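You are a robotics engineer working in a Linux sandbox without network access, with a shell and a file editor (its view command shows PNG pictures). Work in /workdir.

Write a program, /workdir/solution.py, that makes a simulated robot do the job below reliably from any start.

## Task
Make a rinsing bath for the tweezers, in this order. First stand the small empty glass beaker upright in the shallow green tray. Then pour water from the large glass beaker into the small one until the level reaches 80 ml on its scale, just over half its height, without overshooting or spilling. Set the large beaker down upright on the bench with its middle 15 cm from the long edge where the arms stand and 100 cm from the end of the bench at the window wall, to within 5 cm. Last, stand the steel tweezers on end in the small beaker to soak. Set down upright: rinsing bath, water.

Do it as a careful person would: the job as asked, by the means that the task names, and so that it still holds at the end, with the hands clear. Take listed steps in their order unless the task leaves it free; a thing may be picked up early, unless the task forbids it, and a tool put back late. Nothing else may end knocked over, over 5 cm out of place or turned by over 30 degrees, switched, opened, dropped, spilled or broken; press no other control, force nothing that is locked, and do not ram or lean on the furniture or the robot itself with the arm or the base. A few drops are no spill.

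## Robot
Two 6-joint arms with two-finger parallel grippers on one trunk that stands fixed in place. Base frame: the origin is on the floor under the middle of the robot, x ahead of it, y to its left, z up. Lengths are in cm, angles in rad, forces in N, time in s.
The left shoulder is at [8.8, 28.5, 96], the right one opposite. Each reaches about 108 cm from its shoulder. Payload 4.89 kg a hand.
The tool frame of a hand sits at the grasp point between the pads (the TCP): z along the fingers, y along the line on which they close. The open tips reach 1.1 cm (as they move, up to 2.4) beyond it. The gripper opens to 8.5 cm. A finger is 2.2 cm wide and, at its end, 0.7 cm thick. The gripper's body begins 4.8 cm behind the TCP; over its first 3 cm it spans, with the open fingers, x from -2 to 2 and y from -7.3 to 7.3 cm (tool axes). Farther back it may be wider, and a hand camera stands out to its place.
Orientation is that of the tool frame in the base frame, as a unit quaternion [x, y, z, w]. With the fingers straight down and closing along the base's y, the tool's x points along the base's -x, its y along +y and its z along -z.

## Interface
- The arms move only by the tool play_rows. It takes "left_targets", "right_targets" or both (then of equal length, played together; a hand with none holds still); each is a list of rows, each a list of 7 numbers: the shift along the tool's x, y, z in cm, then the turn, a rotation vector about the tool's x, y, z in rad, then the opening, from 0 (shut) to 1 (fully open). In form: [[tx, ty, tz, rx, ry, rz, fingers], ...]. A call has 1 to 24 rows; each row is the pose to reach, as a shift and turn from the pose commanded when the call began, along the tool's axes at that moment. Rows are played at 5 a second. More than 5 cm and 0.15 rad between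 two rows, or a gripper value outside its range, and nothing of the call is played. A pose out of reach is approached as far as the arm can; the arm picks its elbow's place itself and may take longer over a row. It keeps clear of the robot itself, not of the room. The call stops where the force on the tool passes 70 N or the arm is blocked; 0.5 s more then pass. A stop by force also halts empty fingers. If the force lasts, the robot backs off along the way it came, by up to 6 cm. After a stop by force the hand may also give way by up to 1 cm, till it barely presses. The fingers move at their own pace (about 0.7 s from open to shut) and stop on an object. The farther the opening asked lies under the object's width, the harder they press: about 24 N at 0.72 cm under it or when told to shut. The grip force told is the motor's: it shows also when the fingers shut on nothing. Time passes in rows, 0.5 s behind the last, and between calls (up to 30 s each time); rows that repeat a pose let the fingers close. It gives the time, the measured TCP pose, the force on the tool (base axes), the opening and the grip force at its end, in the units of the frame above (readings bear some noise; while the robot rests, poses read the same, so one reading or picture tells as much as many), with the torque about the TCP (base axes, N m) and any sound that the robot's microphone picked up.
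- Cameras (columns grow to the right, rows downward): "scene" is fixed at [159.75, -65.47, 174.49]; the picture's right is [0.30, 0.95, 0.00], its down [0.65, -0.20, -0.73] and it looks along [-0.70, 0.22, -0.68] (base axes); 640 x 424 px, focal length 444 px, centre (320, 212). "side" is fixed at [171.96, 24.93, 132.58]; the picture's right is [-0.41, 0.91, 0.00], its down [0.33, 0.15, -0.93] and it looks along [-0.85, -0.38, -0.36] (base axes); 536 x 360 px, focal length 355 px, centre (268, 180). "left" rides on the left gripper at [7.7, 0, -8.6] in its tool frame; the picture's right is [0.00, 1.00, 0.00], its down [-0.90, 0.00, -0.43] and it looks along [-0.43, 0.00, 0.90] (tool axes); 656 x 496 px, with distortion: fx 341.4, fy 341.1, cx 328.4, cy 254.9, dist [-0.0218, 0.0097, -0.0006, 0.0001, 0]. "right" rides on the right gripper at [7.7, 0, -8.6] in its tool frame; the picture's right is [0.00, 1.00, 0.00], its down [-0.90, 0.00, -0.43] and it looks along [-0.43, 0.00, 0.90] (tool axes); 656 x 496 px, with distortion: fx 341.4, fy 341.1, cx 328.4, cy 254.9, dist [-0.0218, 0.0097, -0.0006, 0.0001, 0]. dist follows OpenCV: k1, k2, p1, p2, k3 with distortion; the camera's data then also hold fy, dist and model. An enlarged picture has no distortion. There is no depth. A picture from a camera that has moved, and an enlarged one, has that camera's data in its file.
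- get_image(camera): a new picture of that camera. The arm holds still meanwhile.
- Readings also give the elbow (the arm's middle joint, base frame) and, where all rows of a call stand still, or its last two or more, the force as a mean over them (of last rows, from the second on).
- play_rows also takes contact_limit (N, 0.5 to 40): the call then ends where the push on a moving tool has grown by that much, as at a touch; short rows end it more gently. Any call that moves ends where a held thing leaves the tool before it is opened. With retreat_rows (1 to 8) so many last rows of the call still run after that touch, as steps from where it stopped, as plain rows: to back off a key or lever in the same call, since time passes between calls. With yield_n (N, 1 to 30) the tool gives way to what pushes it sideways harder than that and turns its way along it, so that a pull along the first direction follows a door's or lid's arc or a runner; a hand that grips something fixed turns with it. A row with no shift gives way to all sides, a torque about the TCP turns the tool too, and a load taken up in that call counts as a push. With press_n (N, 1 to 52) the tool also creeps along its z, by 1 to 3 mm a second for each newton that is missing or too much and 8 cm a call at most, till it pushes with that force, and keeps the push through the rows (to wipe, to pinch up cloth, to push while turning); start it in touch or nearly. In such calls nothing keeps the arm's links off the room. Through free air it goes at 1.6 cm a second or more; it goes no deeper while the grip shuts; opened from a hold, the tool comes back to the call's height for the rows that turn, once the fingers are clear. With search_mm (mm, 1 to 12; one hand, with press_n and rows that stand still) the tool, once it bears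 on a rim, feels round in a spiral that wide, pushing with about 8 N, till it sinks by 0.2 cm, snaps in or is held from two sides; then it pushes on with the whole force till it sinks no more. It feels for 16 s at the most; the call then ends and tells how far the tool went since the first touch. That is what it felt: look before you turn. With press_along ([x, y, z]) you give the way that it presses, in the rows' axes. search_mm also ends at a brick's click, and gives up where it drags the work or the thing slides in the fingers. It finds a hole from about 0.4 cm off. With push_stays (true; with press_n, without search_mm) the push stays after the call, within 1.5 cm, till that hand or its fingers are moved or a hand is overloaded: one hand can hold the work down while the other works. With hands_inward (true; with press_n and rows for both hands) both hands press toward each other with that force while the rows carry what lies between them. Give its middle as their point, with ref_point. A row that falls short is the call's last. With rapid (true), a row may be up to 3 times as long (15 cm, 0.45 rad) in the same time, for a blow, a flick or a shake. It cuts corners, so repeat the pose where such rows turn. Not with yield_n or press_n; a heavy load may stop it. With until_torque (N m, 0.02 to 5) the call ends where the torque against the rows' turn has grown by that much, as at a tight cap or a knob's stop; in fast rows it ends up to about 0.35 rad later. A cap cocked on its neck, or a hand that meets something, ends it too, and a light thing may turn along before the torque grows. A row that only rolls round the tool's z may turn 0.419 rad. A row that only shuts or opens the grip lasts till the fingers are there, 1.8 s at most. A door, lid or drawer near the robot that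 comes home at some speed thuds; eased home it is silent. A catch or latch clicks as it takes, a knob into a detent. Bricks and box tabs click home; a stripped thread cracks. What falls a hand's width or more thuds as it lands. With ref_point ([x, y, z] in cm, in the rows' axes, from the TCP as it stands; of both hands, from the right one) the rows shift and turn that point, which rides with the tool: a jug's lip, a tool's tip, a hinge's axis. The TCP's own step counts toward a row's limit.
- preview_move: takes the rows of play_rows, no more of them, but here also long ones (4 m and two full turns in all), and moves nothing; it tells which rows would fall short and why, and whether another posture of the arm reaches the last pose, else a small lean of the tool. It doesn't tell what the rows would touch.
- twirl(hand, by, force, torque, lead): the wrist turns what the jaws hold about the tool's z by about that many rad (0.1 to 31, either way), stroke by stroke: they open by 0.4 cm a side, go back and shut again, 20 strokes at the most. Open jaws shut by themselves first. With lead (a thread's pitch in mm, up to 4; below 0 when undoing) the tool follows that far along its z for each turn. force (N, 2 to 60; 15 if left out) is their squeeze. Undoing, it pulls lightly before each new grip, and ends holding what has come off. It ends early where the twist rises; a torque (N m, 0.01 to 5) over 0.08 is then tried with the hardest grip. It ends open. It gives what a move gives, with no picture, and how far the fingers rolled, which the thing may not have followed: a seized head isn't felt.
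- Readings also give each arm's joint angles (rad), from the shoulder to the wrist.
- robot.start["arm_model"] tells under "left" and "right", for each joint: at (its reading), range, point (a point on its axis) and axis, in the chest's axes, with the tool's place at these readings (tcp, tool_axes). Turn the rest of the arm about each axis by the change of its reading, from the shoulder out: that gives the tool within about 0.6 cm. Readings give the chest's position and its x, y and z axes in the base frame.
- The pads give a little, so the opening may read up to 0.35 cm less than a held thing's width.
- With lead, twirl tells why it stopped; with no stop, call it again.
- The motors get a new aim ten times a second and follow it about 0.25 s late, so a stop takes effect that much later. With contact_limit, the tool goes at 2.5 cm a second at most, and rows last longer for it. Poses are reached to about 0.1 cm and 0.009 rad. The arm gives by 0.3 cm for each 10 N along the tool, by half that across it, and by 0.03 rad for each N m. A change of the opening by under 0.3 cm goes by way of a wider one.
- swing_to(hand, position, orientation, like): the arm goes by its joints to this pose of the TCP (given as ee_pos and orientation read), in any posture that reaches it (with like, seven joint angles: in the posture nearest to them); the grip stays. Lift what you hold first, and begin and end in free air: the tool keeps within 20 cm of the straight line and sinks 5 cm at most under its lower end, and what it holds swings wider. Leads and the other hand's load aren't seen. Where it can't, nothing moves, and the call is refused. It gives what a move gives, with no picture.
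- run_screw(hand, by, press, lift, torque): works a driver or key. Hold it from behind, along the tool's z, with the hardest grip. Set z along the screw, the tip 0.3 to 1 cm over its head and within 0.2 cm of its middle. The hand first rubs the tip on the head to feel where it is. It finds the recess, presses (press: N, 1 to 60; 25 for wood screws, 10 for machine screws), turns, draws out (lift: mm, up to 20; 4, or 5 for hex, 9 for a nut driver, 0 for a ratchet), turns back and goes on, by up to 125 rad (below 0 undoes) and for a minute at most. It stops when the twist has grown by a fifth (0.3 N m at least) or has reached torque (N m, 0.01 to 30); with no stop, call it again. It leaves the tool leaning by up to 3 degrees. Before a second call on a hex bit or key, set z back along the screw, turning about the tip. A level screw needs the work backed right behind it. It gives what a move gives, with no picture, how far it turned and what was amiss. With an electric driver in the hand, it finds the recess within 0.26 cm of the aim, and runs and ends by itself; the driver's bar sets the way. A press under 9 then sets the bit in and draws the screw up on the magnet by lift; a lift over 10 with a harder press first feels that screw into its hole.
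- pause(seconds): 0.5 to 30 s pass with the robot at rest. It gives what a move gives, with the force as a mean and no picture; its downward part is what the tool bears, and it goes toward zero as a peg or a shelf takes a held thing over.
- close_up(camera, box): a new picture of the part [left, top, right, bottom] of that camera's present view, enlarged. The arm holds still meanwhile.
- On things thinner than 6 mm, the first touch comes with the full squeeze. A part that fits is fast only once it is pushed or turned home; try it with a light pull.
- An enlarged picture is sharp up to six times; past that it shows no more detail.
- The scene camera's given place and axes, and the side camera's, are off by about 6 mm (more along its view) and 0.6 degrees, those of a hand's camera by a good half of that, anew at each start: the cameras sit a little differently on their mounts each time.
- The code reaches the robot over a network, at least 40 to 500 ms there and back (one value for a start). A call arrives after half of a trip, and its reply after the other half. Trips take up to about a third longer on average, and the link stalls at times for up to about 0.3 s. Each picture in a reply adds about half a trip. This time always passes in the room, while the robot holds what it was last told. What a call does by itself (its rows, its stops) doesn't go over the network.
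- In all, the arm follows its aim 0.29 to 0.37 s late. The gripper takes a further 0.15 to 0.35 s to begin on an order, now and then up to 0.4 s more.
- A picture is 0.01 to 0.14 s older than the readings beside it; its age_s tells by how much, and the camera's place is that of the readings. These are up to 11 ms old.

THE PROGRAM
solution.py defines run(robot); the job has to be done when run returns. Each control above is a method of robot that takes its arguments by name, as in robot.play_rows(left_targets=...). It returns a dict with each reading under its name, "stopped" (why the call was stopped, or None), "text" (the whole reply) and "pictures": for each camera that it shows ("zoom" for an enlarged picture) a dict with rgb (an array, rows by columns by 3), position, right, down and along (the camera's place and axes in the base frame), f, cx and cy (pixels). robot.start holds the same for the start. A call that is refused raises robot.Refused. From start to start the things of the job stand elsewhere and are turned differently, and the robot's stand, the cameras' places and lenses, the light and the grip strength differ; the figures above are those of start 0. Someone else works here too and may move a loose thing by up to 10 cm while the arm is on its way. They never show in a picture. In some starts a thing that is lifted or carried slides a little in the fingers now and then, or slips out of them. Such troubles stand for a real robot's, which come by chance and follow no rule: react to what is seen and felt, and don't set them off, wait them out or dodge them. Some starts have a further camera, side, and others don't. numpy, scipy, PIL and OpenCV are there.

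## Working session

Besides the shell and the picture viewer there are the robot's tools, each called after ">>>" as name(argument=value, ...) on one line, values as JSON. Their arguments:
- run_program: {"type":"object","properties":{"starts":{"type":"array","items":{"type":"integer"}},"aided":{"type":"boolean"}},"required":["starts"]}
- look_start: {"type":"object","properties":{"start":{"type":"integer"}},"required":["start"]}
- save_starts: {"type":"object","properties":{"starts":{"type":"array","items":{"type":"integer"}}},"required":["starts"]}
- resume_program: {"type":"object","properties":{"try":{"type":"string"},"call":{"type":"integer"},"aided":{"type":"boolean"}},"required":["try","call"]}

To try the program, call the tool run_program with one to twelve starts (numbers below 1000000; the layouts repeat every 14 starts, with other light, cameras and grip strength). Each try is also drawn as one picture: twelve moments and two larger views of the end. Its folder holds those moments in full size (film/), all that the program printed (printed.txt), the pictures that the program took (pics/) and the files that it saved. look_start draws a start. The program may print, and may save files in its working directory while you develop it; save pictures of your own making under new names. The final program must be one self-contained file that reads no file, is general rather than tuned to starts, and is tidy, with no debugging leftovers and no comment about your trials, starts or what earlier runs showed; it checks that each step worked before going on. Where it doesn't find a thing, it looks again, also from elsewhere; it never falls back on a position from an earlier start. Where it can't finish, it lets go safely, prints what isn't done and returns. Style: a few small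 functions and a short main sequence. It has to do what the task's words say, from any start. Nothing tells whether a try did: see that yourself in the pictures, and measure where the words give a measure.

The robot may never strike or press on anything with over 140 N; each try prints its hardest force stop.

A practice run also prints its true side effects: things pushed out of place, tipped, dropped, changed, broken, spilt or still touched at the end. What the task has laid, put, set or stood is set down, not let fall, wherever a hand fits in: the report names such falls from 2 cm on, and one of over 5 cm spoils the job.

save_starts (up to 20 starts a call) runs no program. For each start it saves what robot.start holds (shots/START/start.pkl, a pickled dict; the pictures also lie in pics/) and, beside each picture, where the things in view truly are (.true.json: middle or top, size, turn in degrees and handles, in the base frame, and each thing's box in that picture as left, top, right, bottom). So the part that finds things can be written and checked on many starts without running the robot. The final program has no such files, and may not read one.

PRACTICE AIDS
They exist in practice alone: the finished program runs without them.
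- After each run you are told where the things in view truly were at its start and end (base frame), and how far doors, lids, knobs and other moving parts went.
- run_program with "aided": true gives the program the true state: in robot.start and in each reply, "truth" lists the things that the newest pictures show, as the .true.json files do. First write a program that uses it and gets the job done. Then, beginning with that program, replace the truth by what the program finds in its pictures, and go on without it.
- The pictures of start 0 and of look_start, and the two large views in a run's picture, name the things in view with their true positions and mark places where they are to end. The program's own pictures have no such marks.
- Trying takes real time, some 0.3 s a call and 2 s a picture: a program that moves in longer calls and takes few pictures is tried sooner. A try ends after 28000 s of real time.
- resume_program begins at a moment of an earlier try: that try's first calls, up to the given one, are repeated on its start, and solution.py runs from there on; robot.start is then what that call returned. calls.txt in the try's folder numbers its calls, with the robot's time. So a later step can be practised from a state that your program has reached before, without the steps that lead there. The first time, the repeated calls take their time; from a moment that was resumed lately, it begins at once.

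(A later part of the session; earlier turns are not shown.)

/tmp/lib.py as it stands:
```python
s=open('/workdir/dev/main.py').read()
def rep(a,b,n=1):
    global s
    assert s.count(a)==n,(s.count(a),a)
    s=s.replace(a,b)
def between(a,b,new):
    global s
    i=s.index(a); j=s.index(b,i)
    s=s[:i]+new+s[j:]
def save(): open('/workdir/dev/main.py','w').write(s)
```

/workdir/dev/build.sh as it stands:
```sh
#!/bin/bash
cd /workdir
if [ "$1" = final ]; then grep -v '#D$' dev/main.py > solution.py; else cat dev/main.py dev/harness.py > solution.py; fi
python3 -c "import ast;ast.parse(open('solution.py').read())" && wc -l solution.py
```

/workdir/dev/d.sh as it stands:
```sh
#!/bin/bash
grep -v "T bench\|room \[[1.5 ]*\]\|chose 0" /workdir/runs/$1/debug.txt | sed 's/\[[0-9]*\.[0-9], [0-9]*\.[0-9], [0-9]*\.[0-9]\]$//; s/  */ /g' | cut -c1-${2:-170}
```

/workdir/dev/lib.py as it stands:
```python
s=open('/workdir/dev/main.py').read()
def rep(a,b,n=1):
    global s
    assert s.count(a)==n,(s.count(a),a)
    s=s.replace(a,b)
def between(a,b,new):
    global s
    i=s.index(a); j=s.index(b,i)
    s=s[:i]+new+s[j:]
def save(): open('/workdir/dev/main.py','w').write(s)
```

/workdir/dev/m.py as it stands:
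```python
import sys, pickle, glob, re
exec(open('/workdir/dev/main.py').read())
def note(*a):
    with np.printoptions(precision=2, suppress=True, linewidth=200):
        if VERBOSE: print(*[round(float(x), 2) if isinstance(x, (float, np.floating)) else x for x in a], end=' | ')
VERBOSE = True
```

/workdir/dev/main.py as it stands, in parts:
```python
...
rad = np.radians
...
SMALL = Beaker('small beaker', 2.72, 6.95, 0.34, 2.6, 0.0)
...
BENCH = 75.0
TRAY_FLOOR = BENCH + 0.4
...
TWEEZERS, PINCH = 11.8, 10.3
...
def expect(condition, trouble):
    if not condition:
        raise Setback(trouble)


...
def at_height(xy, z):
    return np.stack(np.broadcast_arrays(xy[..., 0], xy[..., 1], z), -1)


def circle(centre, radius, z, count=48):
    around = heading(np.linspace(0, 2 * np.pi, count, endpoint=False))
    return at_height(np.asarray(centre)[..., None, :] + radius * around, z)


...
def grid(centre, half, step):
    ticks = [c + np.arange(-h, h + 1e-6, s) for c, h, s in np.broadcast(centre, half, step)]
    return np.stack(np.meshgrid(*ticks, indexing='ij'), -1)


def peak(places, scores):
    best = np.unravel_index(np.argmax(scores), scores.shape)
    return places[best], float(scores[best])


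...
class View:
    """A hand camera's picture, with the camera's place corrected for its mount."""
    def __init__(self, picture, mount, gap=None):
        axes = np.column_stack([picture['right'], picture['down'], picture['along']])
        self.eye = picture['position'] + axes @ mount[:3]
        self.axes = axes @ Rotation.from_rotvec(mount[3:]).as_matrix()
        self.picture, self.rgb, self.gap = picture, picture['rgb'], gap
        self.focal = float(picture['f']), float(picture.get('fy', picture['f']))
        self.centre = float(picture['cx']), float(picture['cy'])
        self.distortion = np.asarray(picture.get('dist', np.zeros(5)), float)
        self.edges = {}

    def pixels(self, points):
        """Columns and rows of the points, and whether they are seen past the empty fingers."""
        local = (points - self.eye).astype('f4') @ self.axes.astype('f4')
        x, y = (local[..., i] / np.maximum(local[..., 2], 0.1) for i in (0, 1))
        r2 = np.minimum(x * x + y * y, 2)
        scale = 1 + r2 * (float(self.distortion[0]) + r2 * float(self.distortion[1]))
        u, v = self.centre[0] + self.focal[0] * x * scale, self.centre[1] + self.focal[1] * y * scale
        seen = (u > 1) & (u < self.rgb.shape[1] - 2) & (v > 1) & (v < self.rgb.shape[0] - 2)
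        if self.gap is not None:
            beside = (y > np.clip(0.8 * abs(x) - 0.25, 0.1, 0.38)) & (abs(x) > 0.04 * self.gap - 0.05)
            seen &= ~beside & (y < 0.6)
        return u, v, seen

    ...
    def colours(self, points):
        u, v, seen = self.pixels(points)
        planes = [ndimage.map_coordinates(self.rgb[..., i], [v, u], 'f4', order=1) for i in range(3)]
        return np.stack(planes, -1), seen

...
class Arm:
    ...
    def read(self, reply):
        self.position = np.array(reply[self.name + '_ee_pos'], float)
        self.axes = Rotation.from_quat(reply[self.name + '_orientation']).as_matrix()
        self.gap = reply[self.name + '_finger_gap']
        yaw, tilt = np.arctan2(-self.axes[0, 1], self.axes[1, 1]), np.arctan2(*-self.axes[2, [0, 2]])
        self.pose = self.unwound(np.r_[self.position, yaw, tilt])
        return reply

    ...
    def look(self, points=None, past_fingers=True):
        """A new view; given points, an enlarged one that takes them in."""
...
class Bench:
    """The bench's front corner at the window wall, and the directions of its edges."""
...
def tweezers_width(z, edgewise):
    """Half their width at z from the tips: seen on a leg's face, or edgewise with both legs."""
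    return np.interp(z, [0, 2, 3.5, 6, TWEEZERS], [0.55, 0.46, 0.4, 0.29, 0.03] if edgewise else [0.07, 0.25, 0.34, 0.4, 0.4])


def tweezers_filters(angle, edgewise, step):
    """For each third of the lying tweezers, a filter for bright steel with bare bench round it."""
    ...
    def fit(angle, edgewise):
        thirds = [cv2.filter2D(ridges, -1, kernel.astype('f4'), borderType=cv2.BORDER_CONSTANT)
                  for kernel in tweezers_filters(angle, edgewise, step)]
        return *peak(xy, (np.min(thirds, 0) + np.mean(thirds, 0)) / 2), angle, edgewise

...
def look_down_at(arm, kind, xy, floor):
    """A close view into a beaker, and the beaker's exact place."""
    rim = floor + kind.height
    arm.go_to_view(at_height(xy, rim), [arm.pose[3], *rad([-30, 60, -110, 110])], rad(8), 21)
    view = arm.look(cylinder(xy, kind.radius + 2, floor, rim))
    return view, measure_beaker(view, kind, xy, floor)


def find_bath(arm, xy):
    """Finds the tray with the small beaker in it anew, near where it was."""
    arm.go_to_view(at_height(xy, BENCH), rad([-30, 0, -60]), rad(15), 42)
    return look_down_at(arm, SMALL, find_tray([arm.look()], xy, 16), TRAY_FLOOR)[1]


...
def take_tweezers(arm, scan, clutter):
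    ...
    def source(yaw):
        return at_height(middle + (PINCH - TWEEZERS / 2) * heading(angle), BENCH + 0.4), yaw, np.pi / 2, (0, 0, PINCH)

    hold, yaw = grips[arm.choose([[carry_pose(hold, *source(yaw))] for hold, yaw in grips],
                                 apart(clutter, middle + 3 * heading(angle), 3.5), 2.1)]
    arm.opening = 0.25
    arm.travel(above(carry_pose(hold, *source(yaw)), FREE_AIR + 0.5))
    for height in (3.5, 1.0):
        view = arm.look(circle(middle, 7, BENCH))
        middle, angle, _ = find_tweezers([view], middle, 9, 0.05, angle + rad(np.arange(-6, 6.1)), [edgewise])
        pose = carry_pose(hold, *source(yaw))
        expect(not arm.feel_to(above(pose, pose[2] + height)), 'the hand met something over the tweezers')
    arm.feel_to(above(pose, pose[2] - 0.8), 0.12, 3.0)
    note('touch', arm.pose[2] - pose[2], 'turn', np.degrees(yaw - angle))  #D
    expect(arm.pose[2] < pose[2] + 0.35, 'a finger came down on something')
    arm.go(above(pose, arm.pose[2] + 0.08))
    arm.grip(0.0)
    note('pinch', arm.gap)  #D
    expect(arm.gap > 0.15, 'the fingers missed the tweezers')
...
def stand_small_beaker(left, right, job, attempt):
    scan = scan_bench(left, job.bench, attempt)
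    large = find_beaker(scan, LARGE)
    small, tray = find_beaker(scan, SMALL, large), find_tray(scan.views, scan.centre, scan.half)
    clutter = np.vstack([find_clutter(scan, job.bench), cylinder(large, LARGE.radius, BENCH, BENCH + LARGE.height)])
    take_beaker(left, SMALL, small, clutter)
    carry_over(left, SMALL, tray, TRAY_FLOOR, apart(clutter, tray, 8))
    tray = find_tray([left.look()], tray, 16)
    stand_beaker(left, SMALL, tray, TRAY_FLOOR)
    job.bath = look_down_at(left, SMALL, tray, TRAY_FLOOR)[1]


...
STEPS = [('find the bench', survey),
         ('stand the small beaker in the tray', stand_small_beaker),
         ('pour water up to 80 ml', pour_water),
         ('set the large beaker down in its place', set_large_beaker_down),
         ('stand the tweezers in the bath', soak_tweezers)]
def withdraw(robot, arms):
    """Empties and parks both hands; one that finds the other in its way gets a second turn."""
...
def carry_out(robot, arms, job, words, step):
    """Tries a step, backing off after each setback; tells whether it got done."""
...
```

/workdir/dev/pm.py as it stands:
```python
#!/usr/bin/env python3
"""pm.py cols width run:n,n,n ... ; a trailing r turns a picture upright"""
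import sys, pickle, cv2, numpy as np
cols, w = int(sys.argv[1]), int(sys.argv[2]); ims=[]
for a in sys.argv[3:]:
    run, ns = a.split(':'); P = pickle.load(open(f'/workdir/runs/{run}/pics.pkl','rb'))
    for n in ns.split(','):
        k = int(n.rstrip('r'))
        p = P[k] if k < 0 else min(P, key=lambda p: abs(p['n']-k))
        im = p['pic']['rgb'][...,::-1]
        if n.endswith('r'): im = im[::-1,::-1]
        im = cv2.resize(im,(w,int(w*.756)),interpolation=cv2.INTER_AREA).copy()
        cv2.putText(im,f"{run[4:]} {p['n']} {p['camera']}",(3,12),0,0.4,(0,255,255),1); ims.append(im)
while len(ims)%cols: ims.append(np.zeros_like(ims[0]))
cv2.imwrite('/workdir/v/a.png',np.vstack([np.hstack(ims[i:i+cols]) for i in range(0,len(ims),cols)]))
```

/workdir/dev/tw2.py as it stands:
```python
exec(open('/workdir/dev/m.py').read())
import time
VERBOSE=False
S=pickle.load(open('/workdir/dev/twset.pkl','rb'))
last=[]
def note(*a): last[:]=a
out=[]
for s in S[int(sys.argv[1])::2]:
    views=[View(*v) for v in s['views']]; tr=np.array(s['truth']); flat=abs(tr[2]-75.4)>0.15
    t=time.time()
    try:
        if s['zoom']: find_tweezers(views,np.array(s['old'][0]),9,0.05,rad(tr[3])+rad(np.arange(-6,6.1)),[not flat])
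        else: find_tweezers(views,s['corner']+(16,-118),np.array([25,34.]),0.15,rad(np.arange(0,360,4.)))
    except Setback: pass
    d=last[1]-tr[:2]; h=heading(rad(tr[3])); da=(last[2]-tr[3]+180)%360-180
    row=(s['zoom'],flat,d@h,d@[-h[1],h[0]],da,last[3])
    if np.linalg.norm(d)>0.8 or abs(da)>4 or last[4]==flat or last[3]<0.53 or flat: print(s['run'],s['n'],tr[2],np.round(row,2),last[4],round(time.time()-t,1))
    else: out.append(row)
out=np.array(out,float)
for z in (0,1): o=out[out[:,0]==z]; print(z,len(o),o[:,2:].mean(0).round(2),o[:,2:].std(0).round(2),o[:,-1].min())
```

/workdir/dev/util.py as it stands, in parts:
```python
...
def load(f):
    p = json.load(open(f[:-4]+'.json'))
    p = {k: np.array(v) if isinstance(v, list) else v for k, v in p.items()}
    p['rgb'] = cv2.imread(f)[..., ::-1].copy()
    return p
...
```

```bash
cd /workdir; python3 - <<'E'
exec(open('/workdir/dev/lib.py').read())
rep("np.interp(z, [0, 2, 3.5, 6, TWEEZERS], [0.55, 0.46, 0.4, 0.29, 0.03] if edgewise else [0.07, 0.25, 0.34, 0.4, 0.4])",
    "np.interp(z, [0, 3, 6, 10], [0.47, 0.41, 0.3, 0.05] if edgewise else [0.04, 0.26, 0.38, 0.38])")
rep("(abs(x) > 0.04 * self.gap - 0.05)","(abs(x) > 0.037 * self.gap - 0.025)")
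save()
E
sed -i 's/np.round(row,2)/*np.round(row,2)/; s/np.linalg.norm(d)>0.8/np.linalg.norm(d)>0.6/' dev/tw2.py
(python3 dev/tw2.py 0 > /tmp/a.txt &  python3 dev/tw2.py 1 > /tmp/b.txt; wait); cat /tmp/a.txt /tmp/b.txt
```

```text
010_start10 210 80.8 0.0 1.0 -20.07 -72.33 47.0 0.29 False 2.4
010_start10 233 80.8 1.0 1.0 -3.37 -46.1 1.0 0.19 False 0.4
010_start10 272 80.8 0.0 1.0 2.67 -45.15 -113.0 0.33 True 2.3
010_start20 149 75.4 1.0 0.0 -0.8 -0.3 0.0 0.71 True 0.4
011_start20 220 75.4 1.0 0.0 -0.79 -0.19 -1.0 0.71 True 0.4
011_start20 281 75.4 1.0 0.0 -0.77 -0.27 -1.0 0.63 True 0.4
011_start20 338 75.4 1.0 0.0 -0.67 -0.23 -1.0 0.71 True 0.4
011_start20 416 75.4 1.0 0.0 -0.71 -0.22 -1.0 0.63 True 0.4
011_start27 252 102.9 0.0 1.0 -7.15 0.29 178.0 0.36 True 2.3
012_start20 161 75.4 1.0 0.0 -0.84 -0.28 0.0 0.7 True 0.3
012_start29 160 75.4 1.0 0.0 -0.72 -0.13 0.0 0.61 True 0.4
012_start29 212 75.1 0.0 1.0 0.06 0.03 2.0 0.81 False 2.3
012_start29 259 75.1 0.0 1.0 0.06 0.03 2.0 0.87 False 2.3
012_start32 234 75.1 1.0 1.0 0.74 -0.11 0.0 0.83 False 0.4
012_start34 185 75.4 1.0 0.0 -0.68 -0.19 0.0 0.71 True 0.4
012_start39 255 75.6 0.0 1.0 0.09 0.19 -2.0 0.82 False 2.4
012_start39 261 75.6 1.0 1.0 -2.19 16.41 0.0 0.28 False 0.4
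012_start39 311 75.6 0.0 1.0 -0.06 0.22 2.0 0.79 False 2.4
012_start40 199 75.4 1.0 0.0 -0.35 0.02 1.0 0.12 True 0.4
0 23 [ 0.03 -0.25 -0.48  0.69] [0.17 0.18 1.02 0.08] 0.5395768880844116
1 34 [ 0.09 -0.22 -0.09  0.67] [0.11 0.12 0.28 0.04] 0.5562975406646729
010_start10 189 80.8 0.0 1.0 -20.1 -72.12 47.0 0.32 False 2.4
010_start10 230 80.8 0.0 1.0 -2.4 -42.64 67.0 0.33 True 2.3
010_start10 235 80.8 1.0 1.0 -0.93 -42.69 6.0 0.18 False 0.4
011_start20 161 75.4 1.0 0.0 -0.91 -0.3 0.0 0.7 True 0.4
011_start20 279 75.4 1.0 0.0 -0.92 -0.25 -1.0 0.67 True 0.3
011_start20 414 75.4 1.0 0.0 -0.93 -0.23 -1.0 0.65 True 0.4
011_start21 160 75.4 1.0 0.0 0.17 -0.29 0.0 0.19 True 0.4
011_start22 159 75.4 1.0 0.0 -5.16 -6.95 -6.0 0.17 True 0.4
011_start27 287 103.1 0.0 1.0 -7.66 0.59 177.0 0.37 True 2.3
012_start29 158 75.4 1.0 0.0 -0.77 -0.12 -1.0 0.57 True 0.4
012_start29 189 75.1 0.0 1.0 0.06 0.03 2.0 0.81 False 2.3
012_start29 235 75.1 0.0 1.0 0.21 -0.02 2.0 0.75 False 2.3
012_start29 282 75.1 0.0 1.0 0.06 0.03 2.0 0.78 False 2.3
012_start32 230 75.1 0.0 1.0 0.03 -0.04 0.0 0.84 False 2.4
012_start32 236 75.1 1.0 1.0 -0.01 -0.07 0.0 0.84 False 0.4
012_start39 164 75.4 1.0 0.0 0.68 -0.17 -1.0 0.61 True 0.4
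012_start39 232 75.6 0.0 1.0 -0.06 0.22 2.0 0.83 False 2.3
012_start39 259 75.6 1.0 1.0 -2.35 16.35 2.0 0.28 False 0.4
012_start39 288 75.6 0.0 1.0 -0.06 0.22 2.0 0.82 False 2.4
0 20 [ 0.09 -0.22 -0.5   0.69] [0.1  0.11 1.02 0.09] 0.5377550721168518
1 36 [ 0.09 -0.22 -0.14  0.66] [0.13 0.12 0.35 0.05] 0.5435155630111694
```

```bash
cd /workdir; python3 - <<'E'
exec(open('/workdir/dev/lib.py').read())
between("        thirds = [cv2.filter2D", "    note('tweezers'", '''        thirds = np.dstack([cv2.filter2D(ridges, -1, kernel.astype('f4'), borderType=cv2.BORDER_CONSTANT)
                            for kernel in tweezers_filters(angle, edgewise, step)])
        best, mean = peak(np.dstack([xy, thirds]), thirds.mean(-1))
        return (mean + best[2:].min()) / 2, best[:2], angle, edgewise

    value, middle, angle, edgewise = max((fit(angle, way) for angle in angles for way in ways), key=lambda f: f[0])
''')
save()
E
(python3 dev/tw2.py 0 > /tmp/a.txt &  python3 dev/tw2.py 1 > /tmp/b.txt; wait); cat /tmp/a.txt /tmp/b.txt | grep -v "start10 "
```

```text
010_start20 149 75.4 1.0 0.0 -0.75 -0.33 -1.0 0.71 True 0.4
011_start20 220 75.4 1.0 0.0 -0.68 -0.19 -1.0 0.71 True 0.4
011_start20 281 75.4 1.0 0.0 -0.77 -0.27 -1.0 0.63 True 0.4
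011_start20 338 75.4 1.0 0.0 -0.56 -0.23 -1.0 0.71 True 0.4
011_start20 416 75.4 1.0 0.0 -0.66 -0.24 -1.0 0.62 True 0.4
011_start27 252 102.9 0.0 1.0 -7.15 0.29 178.0 0.36 True 2.9
012_start20 161 75.4 1.0 0.0 -0.8 -0.3 0.0 0.7 True 0.4
012_start29 160 75.4 1.0 0.0 -0.67 -0.13 0.0 0.61 True 0.3
012_start29 212 75.1 0.0 1.0 0.06 0.03 2.0 0.81 False 2.7
012_start29 259 75.1 0.0 1.0 0.06 0.03 2.0 0.87 False 2.7
012_start30 155 75.4 0.0 0.0 0.03 -0.35 -2.0 0.53 True 2.7
012_start32 198 75.4 1.0 0.0 -0.63 -0.23 0.0 0.62 True 0.3
012_start32 234 75.1 1.0 1.0 0.78 -0.08 -1.0 0.82 False 0.3
012_start34 185 75.4 1.0 0.0 -0.64 -0.22 0.0 0.7 True 0.4
012_start39 255 75.6 0.0 1.0 0.09 0.19 -2.0 0.82 False 2.9
012_start39 261 75.6 1.0 1.0 -1.7 16.52 1.0 0.27 False 0.4
012_start39 311 75.6 0.0 1.0 -0.06 0.22 2.0 0.79 False 2.8
012_start40 199 75.4 1.0 0.0 -0.35 0.02 1.0 0.12 True 0.4
0 22 [-0.   -0.24 -0.41  0.69] [0.17 0.18 0.98 0.07] 0.5520268976688385
1 33 [ 0.02 -0.22 -0.09  0.66] [0.16 0.12 0.29 0.04] 0.5562975704669952
011_start20 161 75.4 1.0 0.0 -0.8 -0.3 0.0 0.7 True 0.4
011_start20 279 75.4 1.0 0.0 -0.92 -0.25 -1.0 0.67 True 0.4
011_start20 414 75.4 1.0 0.0 -0.82 -0.22 -1.0 0.65 True 0.4
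011_start21 160 75.4 1.0 0.0 0.17 -0.29 0.0 0.19 True 0.4
011_start22 159 75.4 1.0 0.0 -5.95 -6.81 -6.0 0.17 True 0.4
011_start27 287 103.1 0.0 1.0 -7.66 0.59 177.0 0.37 True 2.9
012_start28 169 75.4 1.0 0.0 -0.78 -0.18 0.0 0.57 True 0.3
012_start29 158 75.4 1.0 0.0 -0.77 -0.12 -1.0 0.57 True 0.4
012_start29 189 75.1 0.0 1.0 0.06 0.03 2.0 0.81 False 2.7
012_start29 235 75.1 0.0 1.0 0.26 0.12 -178.0 0.73 False 2.7
012_start29 282 75.1 0.0 1.0 0.06 0.03 2.0 0.78 False 2.7
012_start32 230 75.1 0.0 1.0 0.03 -0.04 0.0 0.84 False 2.8
012_start32 236 75.1 1.0 1.0 -0.12 -0.08 0.0 0.84 False 0.4
012_start39 232 75.6 0.0 1.0 -0.06 0.22 2.0 0.83 False 2.9
012_start39 259 75.6 1.0 1.0 -2.07 16.49 6.0 0.23 False 0.4
012_start39 288 75.6 0.0 1.0 -0.2 0.25 2.0 0.81 False 3.1
0 20 [ 0.08 -0.22 -0.5   0.69] [0.1  0.11 1.02 0.09] 0.537755087018013
1 36 [ 0.07 -0.22 -0.17  0.66] [0.12 0.12 0.37 0.05] 0.5435155928134918
```

```bash
cd /workdir; python3 - <<'E'
exec(open('/workdir/dev/lib.py').read())
rep("""            beside = (y > np.clip(0.8 * abs(x) - 0.25, 0.1, 0.38)) & (abs(x) > 0.037 * self.gap - 0.025)
            seen &= ~beside & (y < 0.6)
""","""            side = abs(x + self.off_middle)
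            seen &= (y < 0.6) & ((y < np.clip(0.8 * side - 0.25, 0.1, 0.38)) | (side < 0.037 * self.gap - 0.025))
""")
rep("        self.picture, self.rgb, self.gap = picture, picture['rgb'], gap\n","        self.picture, self.rgb = picture, picture['rgb']\n        self.gap, self.off_middle = gap, float(mount[0] / 12.5 + mount[4])\n")
save()
E
(python3 dev/tw2.py 0 > /tmp/a.txt &  python3 dev/tw2.py 1 > /tmp/b.txt; wait); cat /tmp/a.txt /tmp/b.txt | grep -v "start10 "| grep -v "False"
```

```text
010_start20 149 75.4 1.0 0.0 -0.75 -0.33 -1.0 0.71 True 0.4
011_start20 220 75.4 1.0 0.0 -0.68 -0.19 -1.0 0.71 True 0.4
011_start20 281 75.4 1.0 0.0 -0.77 -0.27 -1.0 0.63 True 0.4
011_start20 338 75.4 1.0 0.0 -0.56 -0.23 -1.0 0.71 True 0.4
011_start20 416 75.4 1.0 0.0 -0.66 -0.24 -1.0 0.63 True 0.4
012_start20 161 75.4 1.0 0.0 -0.8 -0.3 0.0 0.7 True 0.4
012_start29 160 75.4 1.0 0.0 -0.67 -0.13 0.0 0.61 True 0.4
012_start34 185 75.4 1.0 0.0 -0.64 -0.22 0.0 0.7 True 0.4
012_start40 199 75.4 1.0 0.0 -0.35 0.02 1.0 0.12 True 0.4
0 23 [-0.   -0.25 -0.48  0.69] [0.16 0.17 1.02 0.08] 0.5328435748815536
1 34 [ 0.01 -0.22 -0.09  0.66] [0.18 0.12 0.28 0.04] 0.5736907422542572
011_start20 161 75.4 1.0 0.0 -0.8 -0.3 0.0 0.7 True 0.4
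011_start20 279 75.4 1.0 0.0 -0.92 -0.25 -1.0 0.67 True 0.4
011_start20 414 75.4 1.0 0.0 -0.82 -0.22 -1.0 0.65 True 0.4
011_start21 160 75.4 1.0 0.0 0.17 -0.29 0.0 0.19 True 0.4
011_start22 159 75.4 1.0 0.0 -5.95 -6.81 -6.0 0.17 True 0.4
011_start27 287 103.1 0.0 1.0 -7.66 0.59 177.0 0.37 True 3.0
012_start28 169 75.4 1.0 0.0 -0.78 -0.18 0.0 0.57 True 0.4
012_start29 158 75.4 1.0 0.0 -0.77 -0.12 -1.0 0.57 True 0.4
0 20 [ 0.08 -0.22 -0.5   0.69] [0.1  0.11 1.02 0.09] 0.537755087018013
1 36 [ 0.08 -0.22 -0.17  0.66] [0.12 0.12 0.37 0.05] 0.5538867115974426
```

```bash
cd /workdir; cat > /tmp/p.py <<'E'
exec(open('/workdir/dev/m.py').read())
S=pickle.load(open('/workdir/dev/twset.pkl','rb'))
ims=[]
for s in S:
    if (s['run'][-11:],s['n']) not in [('012_start29',160),('012_start29',158),('012_start28',169),('012_start20',161),('012_start30',161)]: continue
    view=View(*s['views'][0]); step=0.05; xy=grid(np.array(s['old'][0]),9,step)
    rgb, seen = view.colours(at_height(xy, BENCH + 0.6)); light = rgb.min(-1)
    ground, top = ndimage.grey_opening(light, int(1.3 / step)), ndimage.maximum_filter(light, int(0.8 / step))
    r=seen * np.clip((light - ground) / np.maximum(ground + 10, 0.72 * (top - ground)), 0, 1)
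    ims.append(np.vstack([np.dstack([light*(0.6+0.4*seen),light,light]),np.dstack([r*255]*3)])[:,30:-30])
cv2.imwrite('/workdir/v/a.png',np.hstack(ims).astype('u1'))
E
python3 /tmp/p.py
```

```text
(no output)
```

View /workdir/v/a.png

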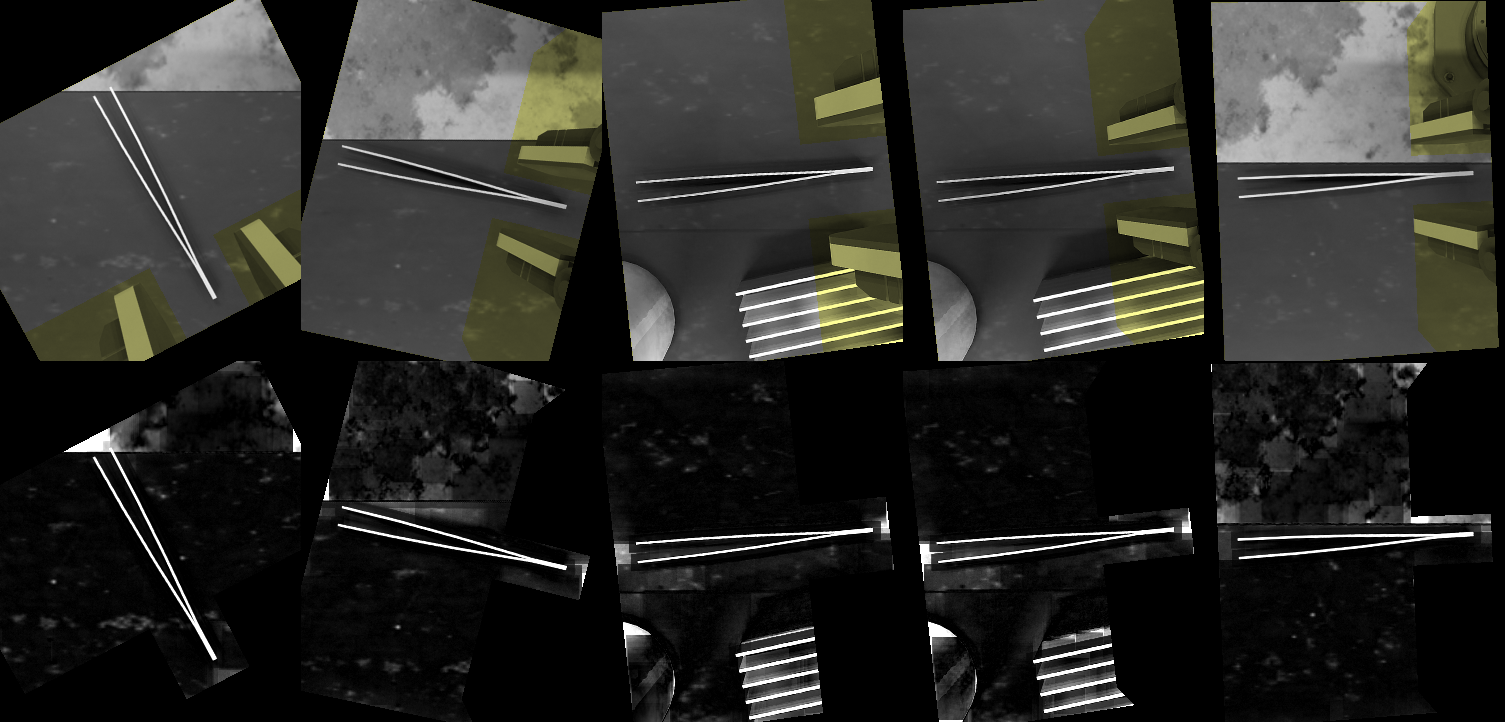

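```bash
cd /workdir; python3 - <<'E'
exec(open('/workdir/dev/lib.py').read())
rep("[v, u], 'f4', order=1) for i in range(3)]","[v, u], 'f4', 1, 'nearest') for i in range(3)]")
rep("arm.look(circle(middle, 7, BENCH))","arm.look(circle(middle, 8, BENCH))")
save()
E
(python3 dev/tw2.py 0 > /tmp/a.txt &  python3 dev/tw2.py 1 > /tmp/b.txt; wait); cat /tmp/a.txt /tmp/b.txt | grep -v "start10 "; grep -h "mount\| bench \[" runs/012_start29/debug.txt runs/012_start39/debug.txt | grep -v " T "; grep -h "measure" runs/012_start29/debug.txt | sed -n 1,8p;  grep -h "measure" runs/012_start39/debug.txt | sed -n 1,8p
```

```text
011_start27 252 102.9 0.0 1.0 -7.32 0.18 174.0 0.28 False 3.2
012_start29 212 75.1 0.0 1.0 0.06 0.03 2.0 0.81 False 3.1
012_start29 259 75.1 0.0 1.0 0.06 0.03 2.0 0.87 False 3.1
012_start32 234 75.1 1.0 1.0 -0.05 -0.1 -1.0 0.89 False 0.4
012_start39 255 75.6 0.0 1.0 0.09 0.19 -2.0 0.82 False 3.0
012_start39 261 75.6 1.0 1.0 -1.65 16.5 1.0 0.27 False 0.4
012_start39 311 75.6 0.0 1.0 -0.06 0.22 2.0 0.79 False 3.0
012_start40 199 75.4 1.0 0.0 -0.35 0.02 1.0 0.12 True 0.4
0 23 [-0.   -0.25 -0.48  0.69] [0.16 0.17 1.02 0.08] 0.5328435748815536
1 42 [ 0.05 -0.23 -0.21  0.71] [0.08 0.11 0.41 0.03] 0.6102333068847656
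011_start21 160 75.4 1.0 0.0 0.17 -0.29 0.0 0.19 True 0.4
011_start22 159 75.4 1.0 0.0 0.03 -0.43 -3.0 0.09 True 0.4
011_start27 287 103.1 0.0 1.0 -7.66 0.59 177.0 0.37 True 3.2
012_start29 189 75.1 0.0 1.0 0.06 0.03 2.0 0.81 False 3.1
012_start29 235 75.1 0.0 1.0 0.26 0.12 -178.0 0.73 False 3.1
012_start29 282 75.1 0.0 1.0 0.06 0.03 2.0 0.78 False 3.1
012_start32 230 75.1 0.0 1.0 0.03 -0.04 0.0 0.84 False 3.1
012_start32 236 75.1 1.0 1.0 -0.12 -0.08 0.0 0.85 False 0.4
012_start39 232 75.6 0.0 1.0 -0.06 0.22 2.0 0.83 False 3.0
012_start39 259 75.6 1.0 1.0 -1.76 16.27 0.0 0.25 False 0.4
012_start39 288 75.6 0.0 1.0 -0.2 0.25 2.0 0.81 False 3.0
0 20 [ 0.08 -0.22 -0.5   0.69] [0.1  0.11 1.02 0.09] 0.537755087018013
1 41 [ 0.06 -0.22 -0.17  0.7 ] [0.1  0.12 0.38 0.04] 0.6033607125282288
 30   24.9 mount [ 0.18  0.12  0.45 -0.   -0.   -0.  ]
 30   24.9 mount [ 0.36 -0.17  0.18 -0.   -0.   -0.  ]
 30   24.9 bench [27.75 75.  ] [1. 0.]
 31   34.2 mount [ 0.1  -0.18  0.07 -0.01 -0.    0.  ]
 31   34.2 mount [-0.08 -0.13  0.77  0.    0.01 -0.  ]
 31   34.2 bench [28.   75.25] [1. 0.]
 42   38.7 measure small beaker [54.2  14.35] [-0.05 -0.05] 0.87
 47   46.6 measure small beaker [54.25 14.35] [0.05 0.  ] 0.83
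 69   80.0 measure small beaker [52.86 -8.63] [-0.15  0.05] 0.88
 81   90.2 measure large beaker [38.95  6.2 ] [-0.1 -0.1] 0.81
 86   96.4 measure large beaker [38.85  6.35] [-0.1   0.15] 0.75
144  196.0 measure large beaker [ 42.75 -24.95] [0.   0.05] 0.66
179  238.4 measure small beaker [53.16 -8.72] [ 0.3  -0.15] 0.8
202  259.0 measure small beaker [53.1  -8.73] [ 0.25 -0.2 ] 0.8
 43   50.9 measure small beaker [32.2  19.55] [ 0.1 -0.2] 0.89
 49   64.1 measure small beaker [32.05 19.55] [-0.15  0.  ] 0.79
 73  104.1 measure small beaker [40.86 -6.55] [-0.2  -0.05] 0.9
 85  118.7 measure large beaker [36.05 10.25] [-0.15 -0.2 ] 0.82
 90  126.2 measure large beaker [35.9 10.5] [-0.15  0.25] 0.75
147  238.7 measure large beaker [ 42.9  -24.55] [-0.1  0.2] 0.76
183  295.0 measure small beaker [41.26 -6.7 ] [0.15 0.05] 0.83
222  352.8 measure small beaker [41.28 -6.7 ] [0.2 0. ] 0.83
```

```bash
cd /workdir; python3 - <<'E'
exec(open('/workdir/dev/lib.py').read())
rep("""angle + rad(np.arange(-6, 6.1)), [edgewise])
""","""angle + rad(np.r_[-6:7, 174:187]), [edgewise])
        expect(np.cos(angle - yaw) > 0, 'the tweezers lie the other way round')
""")
save()
E
cat > dev/mkresume.py <<'E'
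"""mkresume.py run:call ... -> solution.py that resumes in the tweezers step"""
import sys,pickle,re,numpy as np,os
states={}
for a in sys.argv[1:]:
    run,n=a.split(':'); n=int(n); L=open(f'/workdir/runs/{run}/debug.txt').read().split('\n'); P=pickle.load(open(f'/workdir/runs/{run}/pics.pkl','rb'))
    def last(pat): return [[float(x) for x in re.findall(r'-?\d+\.?\d*',l.split(pat)[1])] for l in L if pat in l and ' T ' not in l and int(l.split()[0])<=n][-1]
    t=[float(l.split()[1]) for l in L if l.strip() and l.split()[0].isdigit() and int(l.split()[0])<=n][-1]
    states[t]=dict(mounts={k:v['mount'].tolist() for k,v in P[-1]['arms'].items()},bench=last(' bench '),bath=last('measure small beaker')[:2],large=last('measure large beaker')[:2])
src=open('/workdir/dev/main.py').read()+'''
_STATES=%r
def run(robot):
    st=_STATES[min(_STATES,key=lambda t:abs(t-robot.start['time']))]
    robot.start=dict(robot.start); robot.start['pictures']={k:robot.get_image(camera=k)['pictures'][k] for k in ('left','right')}
    left, right = arms = Arm(robot, 'left'), Arm(robot, 'right')
    left.other, right.other = right, left
    for a in arms: a.mount=np.array(st['mounts'][a.name]); a.opening=min(a.gap/8.5,1)
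    b=Bench.__new__(Bench); b.corner=np.array(st['bench'][:2]); b.inward=np.array(st['bench'][2:]); b.along=np.array([b.inward[1],-b.inward[0]])
    job=SimpleNamespace(bench=b,bath=np.array(st['bath']),large=np.array(st['large']))
    withdraw(robot,arms)
    print(carry_out(robot,arms,job,*STEPS[-1]))
    withdraw(robot,arms)
'''%states+open('/workdir/dev/harness.py').read()
open('/workdir/solution.py','w').write(src); print(states)
E
python3 dev/mkresume.py 012_start29:165 012_start39:208; sed -n '163,167p' runs/012_start29/calls.txt | cut -c1-150; sed -n '206,210p' runs/012_start39/calls.txt | cut -c1-150
```

```text
{226.3: {'mounts': {'left': [0.18250243070055083, 0.11889869553138084, 0.4494574981221172, -0.0022013823571254503, -0.0003955485710960987, -0.0019125053320929043], 'right': [0.35990584741118764, -0.16873752335056155, 0.1819982862200038, -6.990340648247225e-05, -0.0014587973959406721, -0.002741690792801063]}, 'bench': [27.75, 75.0, 1.0, 0.0], 'bath': [52.86, -8.63], 'large': [42.75, -24.95]}, 339.0: {'mounts': {'left': [0.1010452649936866, -0.176742086569004, 0.06629153655005147, -0.006984189070344107, -0.0018521685248870125, 0.00495344599813392], 'right': [-0.07773400179662349, -0.12744281059937357, 0.7689832883509781, 4.018333390840334e-05, 0.005076393097177113, -0.002544437219112049]}, 'bench': [28.0, 75.25, 1.0, 0.0], 'bath': [41.26, -6.7], 'large': [42.9, -24.55]}}
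163 222.0 s play_rows
164 223.7 s play_rows
165 226.3 s play_rows
166 226.4 s preview_move
167 226.4 s preview_move
206 333.5 s preview_move
207 335.9 s play_rows
208 339.0 s play_rows
209 339.2 s preview_move
210 339.5 s preview_move
```

>>> resume_program(try="012_start39", call=208, aided=true)

```text
start 39: the program ran to its end; ended at 430 s after 53 calls; force stops 0; side effects: none; picture: runs/013_start39/film.png
truly, at the start (base frame, cm): small rinsing beaker middle [32.1, 19.6, 78.5], turned -1.0 degrees; good cell tray top [41.2, -6.5, 75.2], turned 54.0 degrees; water beaker middle [36.0, 10.3, 79.7], turned 131.0 degrees; bench back strip top [41.0, -60.0, 75.0], turned 90.0 degrees; steel tweezers middle [41.3, -54.9, 75.4], turned -72.0 degrees; sliding cell contact middle [66.2, 20.3, 78.5], slid to 0.0 (shut 0.0, open 1.5); load test key middle [70.2, 19.0, 77.8], slid to -0.0 (shut 0.0, open 0.3); cell tester middle [68.2, 15.7, 77.1], turned 90.0 degrees; blue sponge bowl middle [55.2, 32.0, 78.4], turned 90.0 degrees; lithium cell middle [68.0, 28.2, 76.3], turned 180.0 degrees; lithium cell middle [68.0, 30.8, 76.3], turned 180.0 degrees; power strip switch middle [70.5, -5.0, 78.5], turned to 12.0 degrees (shut -12.0, open 12.0); lithium cell middle [68.0, 33.4, 76.3], turned 180.0 degrees; pen middle [79.0, 17.0, 75.5], turned 102.0 degrees; lithium cell middle [68.0, 36.0, 76.3], turned -180.0 degrees; untested cell tray middle [68.0, 36.0, 76.1], turned 90.0 degrees
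truly, at the end (base frame, cm): small rinsing beaker middle [40.9, -6.5, 78.9], turned -35.0 degrees; good cell tray top [41.2, -6.5, 75.2], turned 54.0 degrees; water beaker middle [43.1, -24.4, 79.7], turned -105.0 degrees; bench back strip top [41.0, -60.0, 75.0], turned 90.0 degrees; steel tweezers middle [41.8, -5.9, 81.1], turned 51.0 degrees; mint pen cup middle [59.5, -50.5, 79.6], turned 90.0 degrees; blue sponge bowl middle [55.2, 32.0, 78.4], turned 90.0 degrees; sponge middle [42.0, 37.0, 76.6]; glue gun middle [65.7, -66.7, 76.3], turned 82.0 degrees; glue gun trigger middle [65.6, -66.2, 76.3], turned to -0.0 degrees (shut 0.0, open 20.0); lithium cell middle [68.0, 43.8, 76.3], turned -180.0 degrees; lithium cell middle [68.0, 41.2, 76.3], turned 180.0 degrees; lithium cell middle [68.0, 38.6, 76.3], turned -180.0 degrees; bench rag middle [40.7, 56.3, 75.3], its own corners [[47.6, 48.8, 75.3], [48.0, 62.8, 75.3], [34.1, 63.5, 75.5], [33.7, 49.6, 75.3]], 100% lying open; lithium cell middle [68.0, 36.0, 76.3], turned -180.0 degrees; untested cell tray middle [68.0, 36.0, 76.1], turned 90.0 degrees
truly, parts that move: sliding cell contact slides from 0 (shut) to 15 (open) mm: 0 at the start, 0 to 0 on the way, 0 at the end; load test key slides from 0 (shut) to 3 (open) mm: -0 at the start, -0 to -0 on the way, -0 at the end; power strip switch turns from -12 (shut) to 12 (open) degrees: 12 at the start, 12 to 12 on the way, 12 at the end; tweezers leg turns from 0 (shut) to 5 (open) degrees: -0 at the start, -0 to 3.6 on the way, 0.2 at the end; glue gun trigger turns from 0 (shut) to 20 (open) degrees: -0 at the start, -0 to -0 on the way, -0 at the end
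True
```

>>> resume_program(try="012_start29", call=165, aided=true)

```text
start 29: the program ran to its end; ended at 300 s after 53 calls; force stops 0; side effects: none; picture: runs/014_start29/film.png
truly, at the start (base frame, cm): small rinsing beaker middle [54.3, 14.3, 78.5], turned -70.0 degrees; good cell tray top [53.1, -8.6, 75.2], turned -14.0 degrees; water beaker middle [39.0, 6.0, 79.7], turned 114.0 degrees; bench back strip top [41.0, -60.0, 75.0], turned 90.0 degrees; steel tweezers middle [52.1, -43.4, 75.4], turned 96.0 degrees; aluminium heat sink middle [59.5, -39.5, 76.4], turned 102.0 degrees; iron plug middle [70.5, -24.5, 79.6], turned 90.0 degrees; tweezers leg middle [52.4, -42.1, 75.4], turned to -0.0 degrees (shut 0.0, open 5.0); mint pen cup middle [59.5, -50.5, 79.6], turned 90.0 degrees; brown scrap bowl middle [74.0, -36.5, 76.4], turned 90.0 degrees; sliding cell contact middle [66.2, 20.3, 78.5], slid to 0.0 (shut 0.0, open 1.5); good cell tray middle [53.1, -8.6, 76.3], turned -14.0 degrees; load test key middle [70.2, 19.0, 77.8], slid to -0.0 (shut 0.0, open 0.3); cell tester middle [68.2, 15.7, 77.1], turned 90.0 degrees; blue sponge bowl middle [55.2, 32.0, 78.4], turned 90.0 degrees; power strip switch middle [70.5, -5.0, 78.5], turned to 12.0 degrees (shut -12.0, open 12.0)
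truly, at the end (base frame, cm): small rinsing beaker middle [52.9, -8.6, 78.9], turned -64.0 degrees; good cell tray top [53.1, -8.6, 75.2], turned -14.0 degrees; water beaker middle [42.7, -24.9, 79.7], turned -78.0 degrees; bench back strip top [41.0, -60.0, 75.0], turned 90.0 degrees; steel tweezers middle [53.9, -7.6, 80.9], turned 45.0 degrees; mint pen cup middle [59.5, -50.5, 79.6], turned 90.0 degrees; blue sponge bowl middle [55.2, 32.0, 78.4], turned 90.0 degrees; sponge middle [42.0, 37.0, 76.6]; glue gun middle [65.7, -66.7, 76.3], turned 82.0 degrees; glue gun trigger middle [65.6, -66.2, 76.3], turned to -0.0 degrees (shut 0.0, open 20.0); lithium cell middle [68.0, 43.8, 76.3], turned -180.0 degrees; lithium cell middle [68.0, 41.2, 76.3], turned 180.0 degrees; lithium cell middle [68.0, 38.6, 76.3], turned -180.0 degrees; bench rag middle [40.7, 56.3, 75.3], its own corners [[47.6, 48.8, 75.3], [48.0, 62.8, 75.3], [34.1, 63.5, 75.5], [33.7, 49.6, 75.3]], 100% lying open; lithium cell middle [68.0, 36.0, 76.3], turned -180.0 degrees; untested cell tray middle [68.0, 36.0, 76.1], turned 90.0 degrees
truly, parts that move: tweezers leg turns from 0 (shut) to 5 (open) degrees: -0 at the start, -0 to 2.4 on the way, 0.2 at the end; sliding cell contact slides from 0 (shut) to 15 (open) mm: 0 at the start, 0 to 0 on the way, 0 at the end; load test key slides from 0 (shut) to 3 (open) mm: -0 at the start, -0 to -0 on the way, -0 at the end; power strip switch turns from -12 (shut) to 12 (open) degrees: 12 at the start, 12 to 12 on the way, 12 at the end; glue gun trigger turns from 0 (shut) to 20 (open) degrees: -0 at the start, -0 to -0 on the way, -0 at the end
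True
```

```bash
cd /workdir; for r in 013_start39 014_start29; do dev/d.sh $r 150 | grep -v "T small\|T large\|T good\|T water"; done; python3 dev/pm.py 4 380 013_start39:-5,-3r,-2r,-1r 014_start29:-6,-5,-3r,-1r
```

```text
 0 0.0 T steel [ 41.3 -45.2 75.6 -78. ]
 17 354.4 tweezers [ 41.5 -45.1] 284.0 0.8 False
 21 363.6 tweezers [ 41.45 -45.15] 283.0 0.91 False
 23 369.8 tweezers [ 41.45 -45.1 ] 283.0 0.9 False
 25 376.4 stopped stopped in row 12 (right hand): the force on the tool changed by as much as was asked; the
 25 376.4 touch -0.21 turn 1.0
 27 380.2 T steel [ 41.4 -45.2 75.6 -75. ]
 27 380.2 pinch 0.78
 28 383.6 T steel [ 41.2 -45.3 91.4 -75. ] ('r', 77.8)
 31 386.7 T steel [ 41.2 -45.3 96.5 -75. ] ('r', 93.5)
 32 392.4 T steel [42.4 -8. 93.5 40. ] ('r', 98.6)
 33 394.6 T steel [42.3 -5.7 93.6 43. ] ('r', 98.6)
 37 398.9 bath [-0.15 0.1 ] 0.73
 38 401.6 T steel [42.2 -5.6 90.6 45. ] ('r', 98.6)
 39 401.6 hold right [ 0.25 -0.3 -0.2 ] -1.43 0.7 unmoved 0.71 gap 0.78
 40 404.2 T steel [42.4 -5.7 90.6 45. ] ('r', 95.7)
 41 410.0 T steel [42. -6. 82.1 46. ] ('r', 95.7)
 42 412.2 stopped stopped in row 7 (right hand): the force on the tool changed by as much as was asked; the 
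 42 412.2 T steel [41.9 -5.9 81.5 46. ] ('r', 87.2)
 42 412.2 dip True 0.18
 44 414.7 T steel [41.8 -5.9 81.1 51. ]
 46 417.7 in bath [0.75 0.8 0.81 0.81 0.86 0.87 0.87 0.86 0.86 0.86 0.85]
 53 429.0 END
 0 0.0 T steel [ 54.5 -40.9 75.1 110. ]
 18 239.9 tweezers [ 54.45 -40.85] 112.0 0.81 False
 22 246.1 tweezers [ 54.35 -40.9 ] 111.0 0.85 False
 24 251.7 tweezers [ 54.4 -41. ] 111.0 0.85 False
 26 257.7 stopped stopped in row 13 (right hand): the force on the tool changed by as much as was asked; the
 26 257.7 touch -0.2 turn 1.0
 28 260.5 T steel [ 54.5 -41. 75.1 112. ]
 28 260.5 pinch 0.8
 29 263.6 T steel [ 54.5 -41. 90.9 112. ] ('r', 77.7)
 32 265.9 T steel [ 54.5 -40.9 96.2 112. ] ('r', 93.4)
 33 271.2 T steel [54. -7.5 93.5 44. ] ('r', 98.8)
 37 274.8 bath [0.1 0.1] 0.77
 38 276.9 T steel [54. -7.6 90.5 44. ] ('r', 98.7)
 39 276.9 hold right [0.15 0.1 0. ] 2.29 0.67 unmoved 0.66 gap 0.8
 40 279.0 T steel [53.9 -7.4 90.4 44. ] ('r', 95.7)
 41 284.5 T steel [53.7 -7.8 81.9 44. ] ('r', 95.6)
 42 286.4 stopped stopped in row 7 (right hand): the force on the tool changed by as much as was asked; the 
 42 286.4 T steel [53.6 -7.9 81.2 45. ] ('r', 87.2)
 42 286.4 dip True 0.03
 44 287.6 T steel [53.9 -7.6 80.9 45. ]
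 46 290.5 in bath [0.6 0.73 0.78 0.8 0.8 0.82 0.82 0.83 0.81 0.81 0.81]
 53 300.1 END
```

View /workdir/v/a.png

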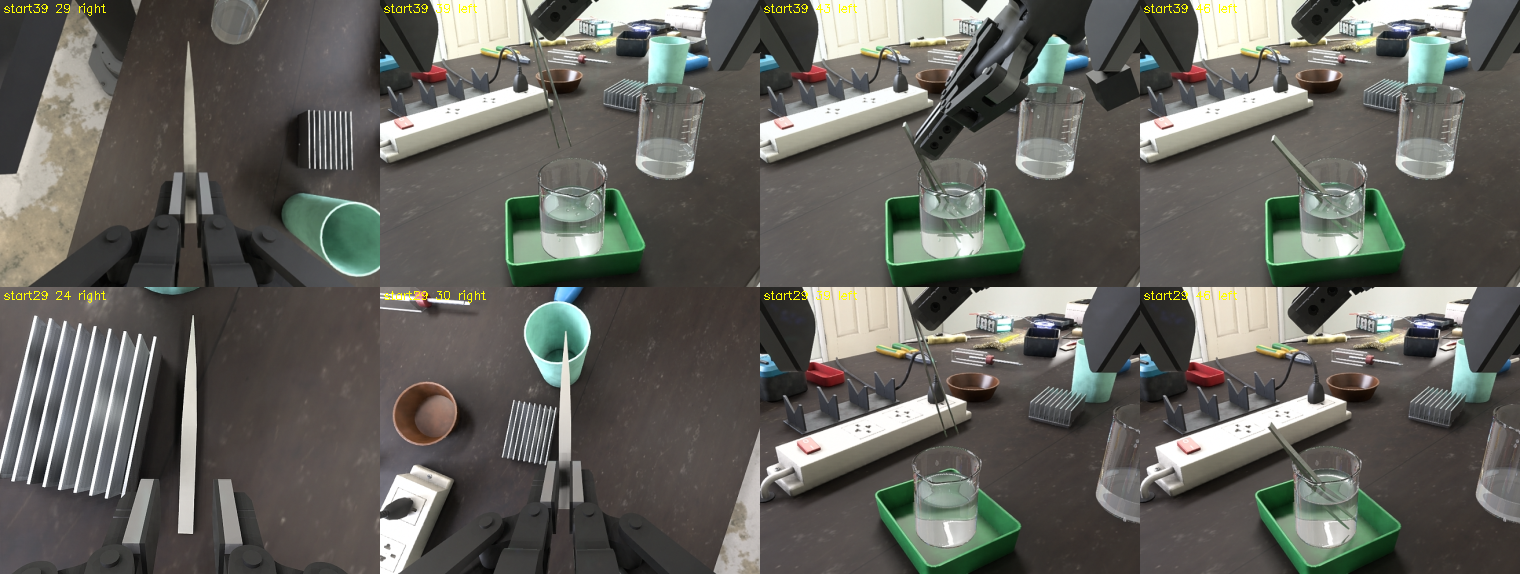

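```bash
cd /workdir; python3 - <<'E'
exec(open('/workdir/dev/lib.py').read())
rep("    job.bath = look_down_at(left, SMALL, tray, TRAY_FLOOR)[1]\n","    job.bath = find_bath(left, tray)\n")
rep('"""Finds the tray with the small beaker in it anew, near where it was."""','"""Finds the tray anew, near where it was, and the small beaker in its middle."""')
save()
E
dev/build.sh
```

```text
1007 solution.py
```

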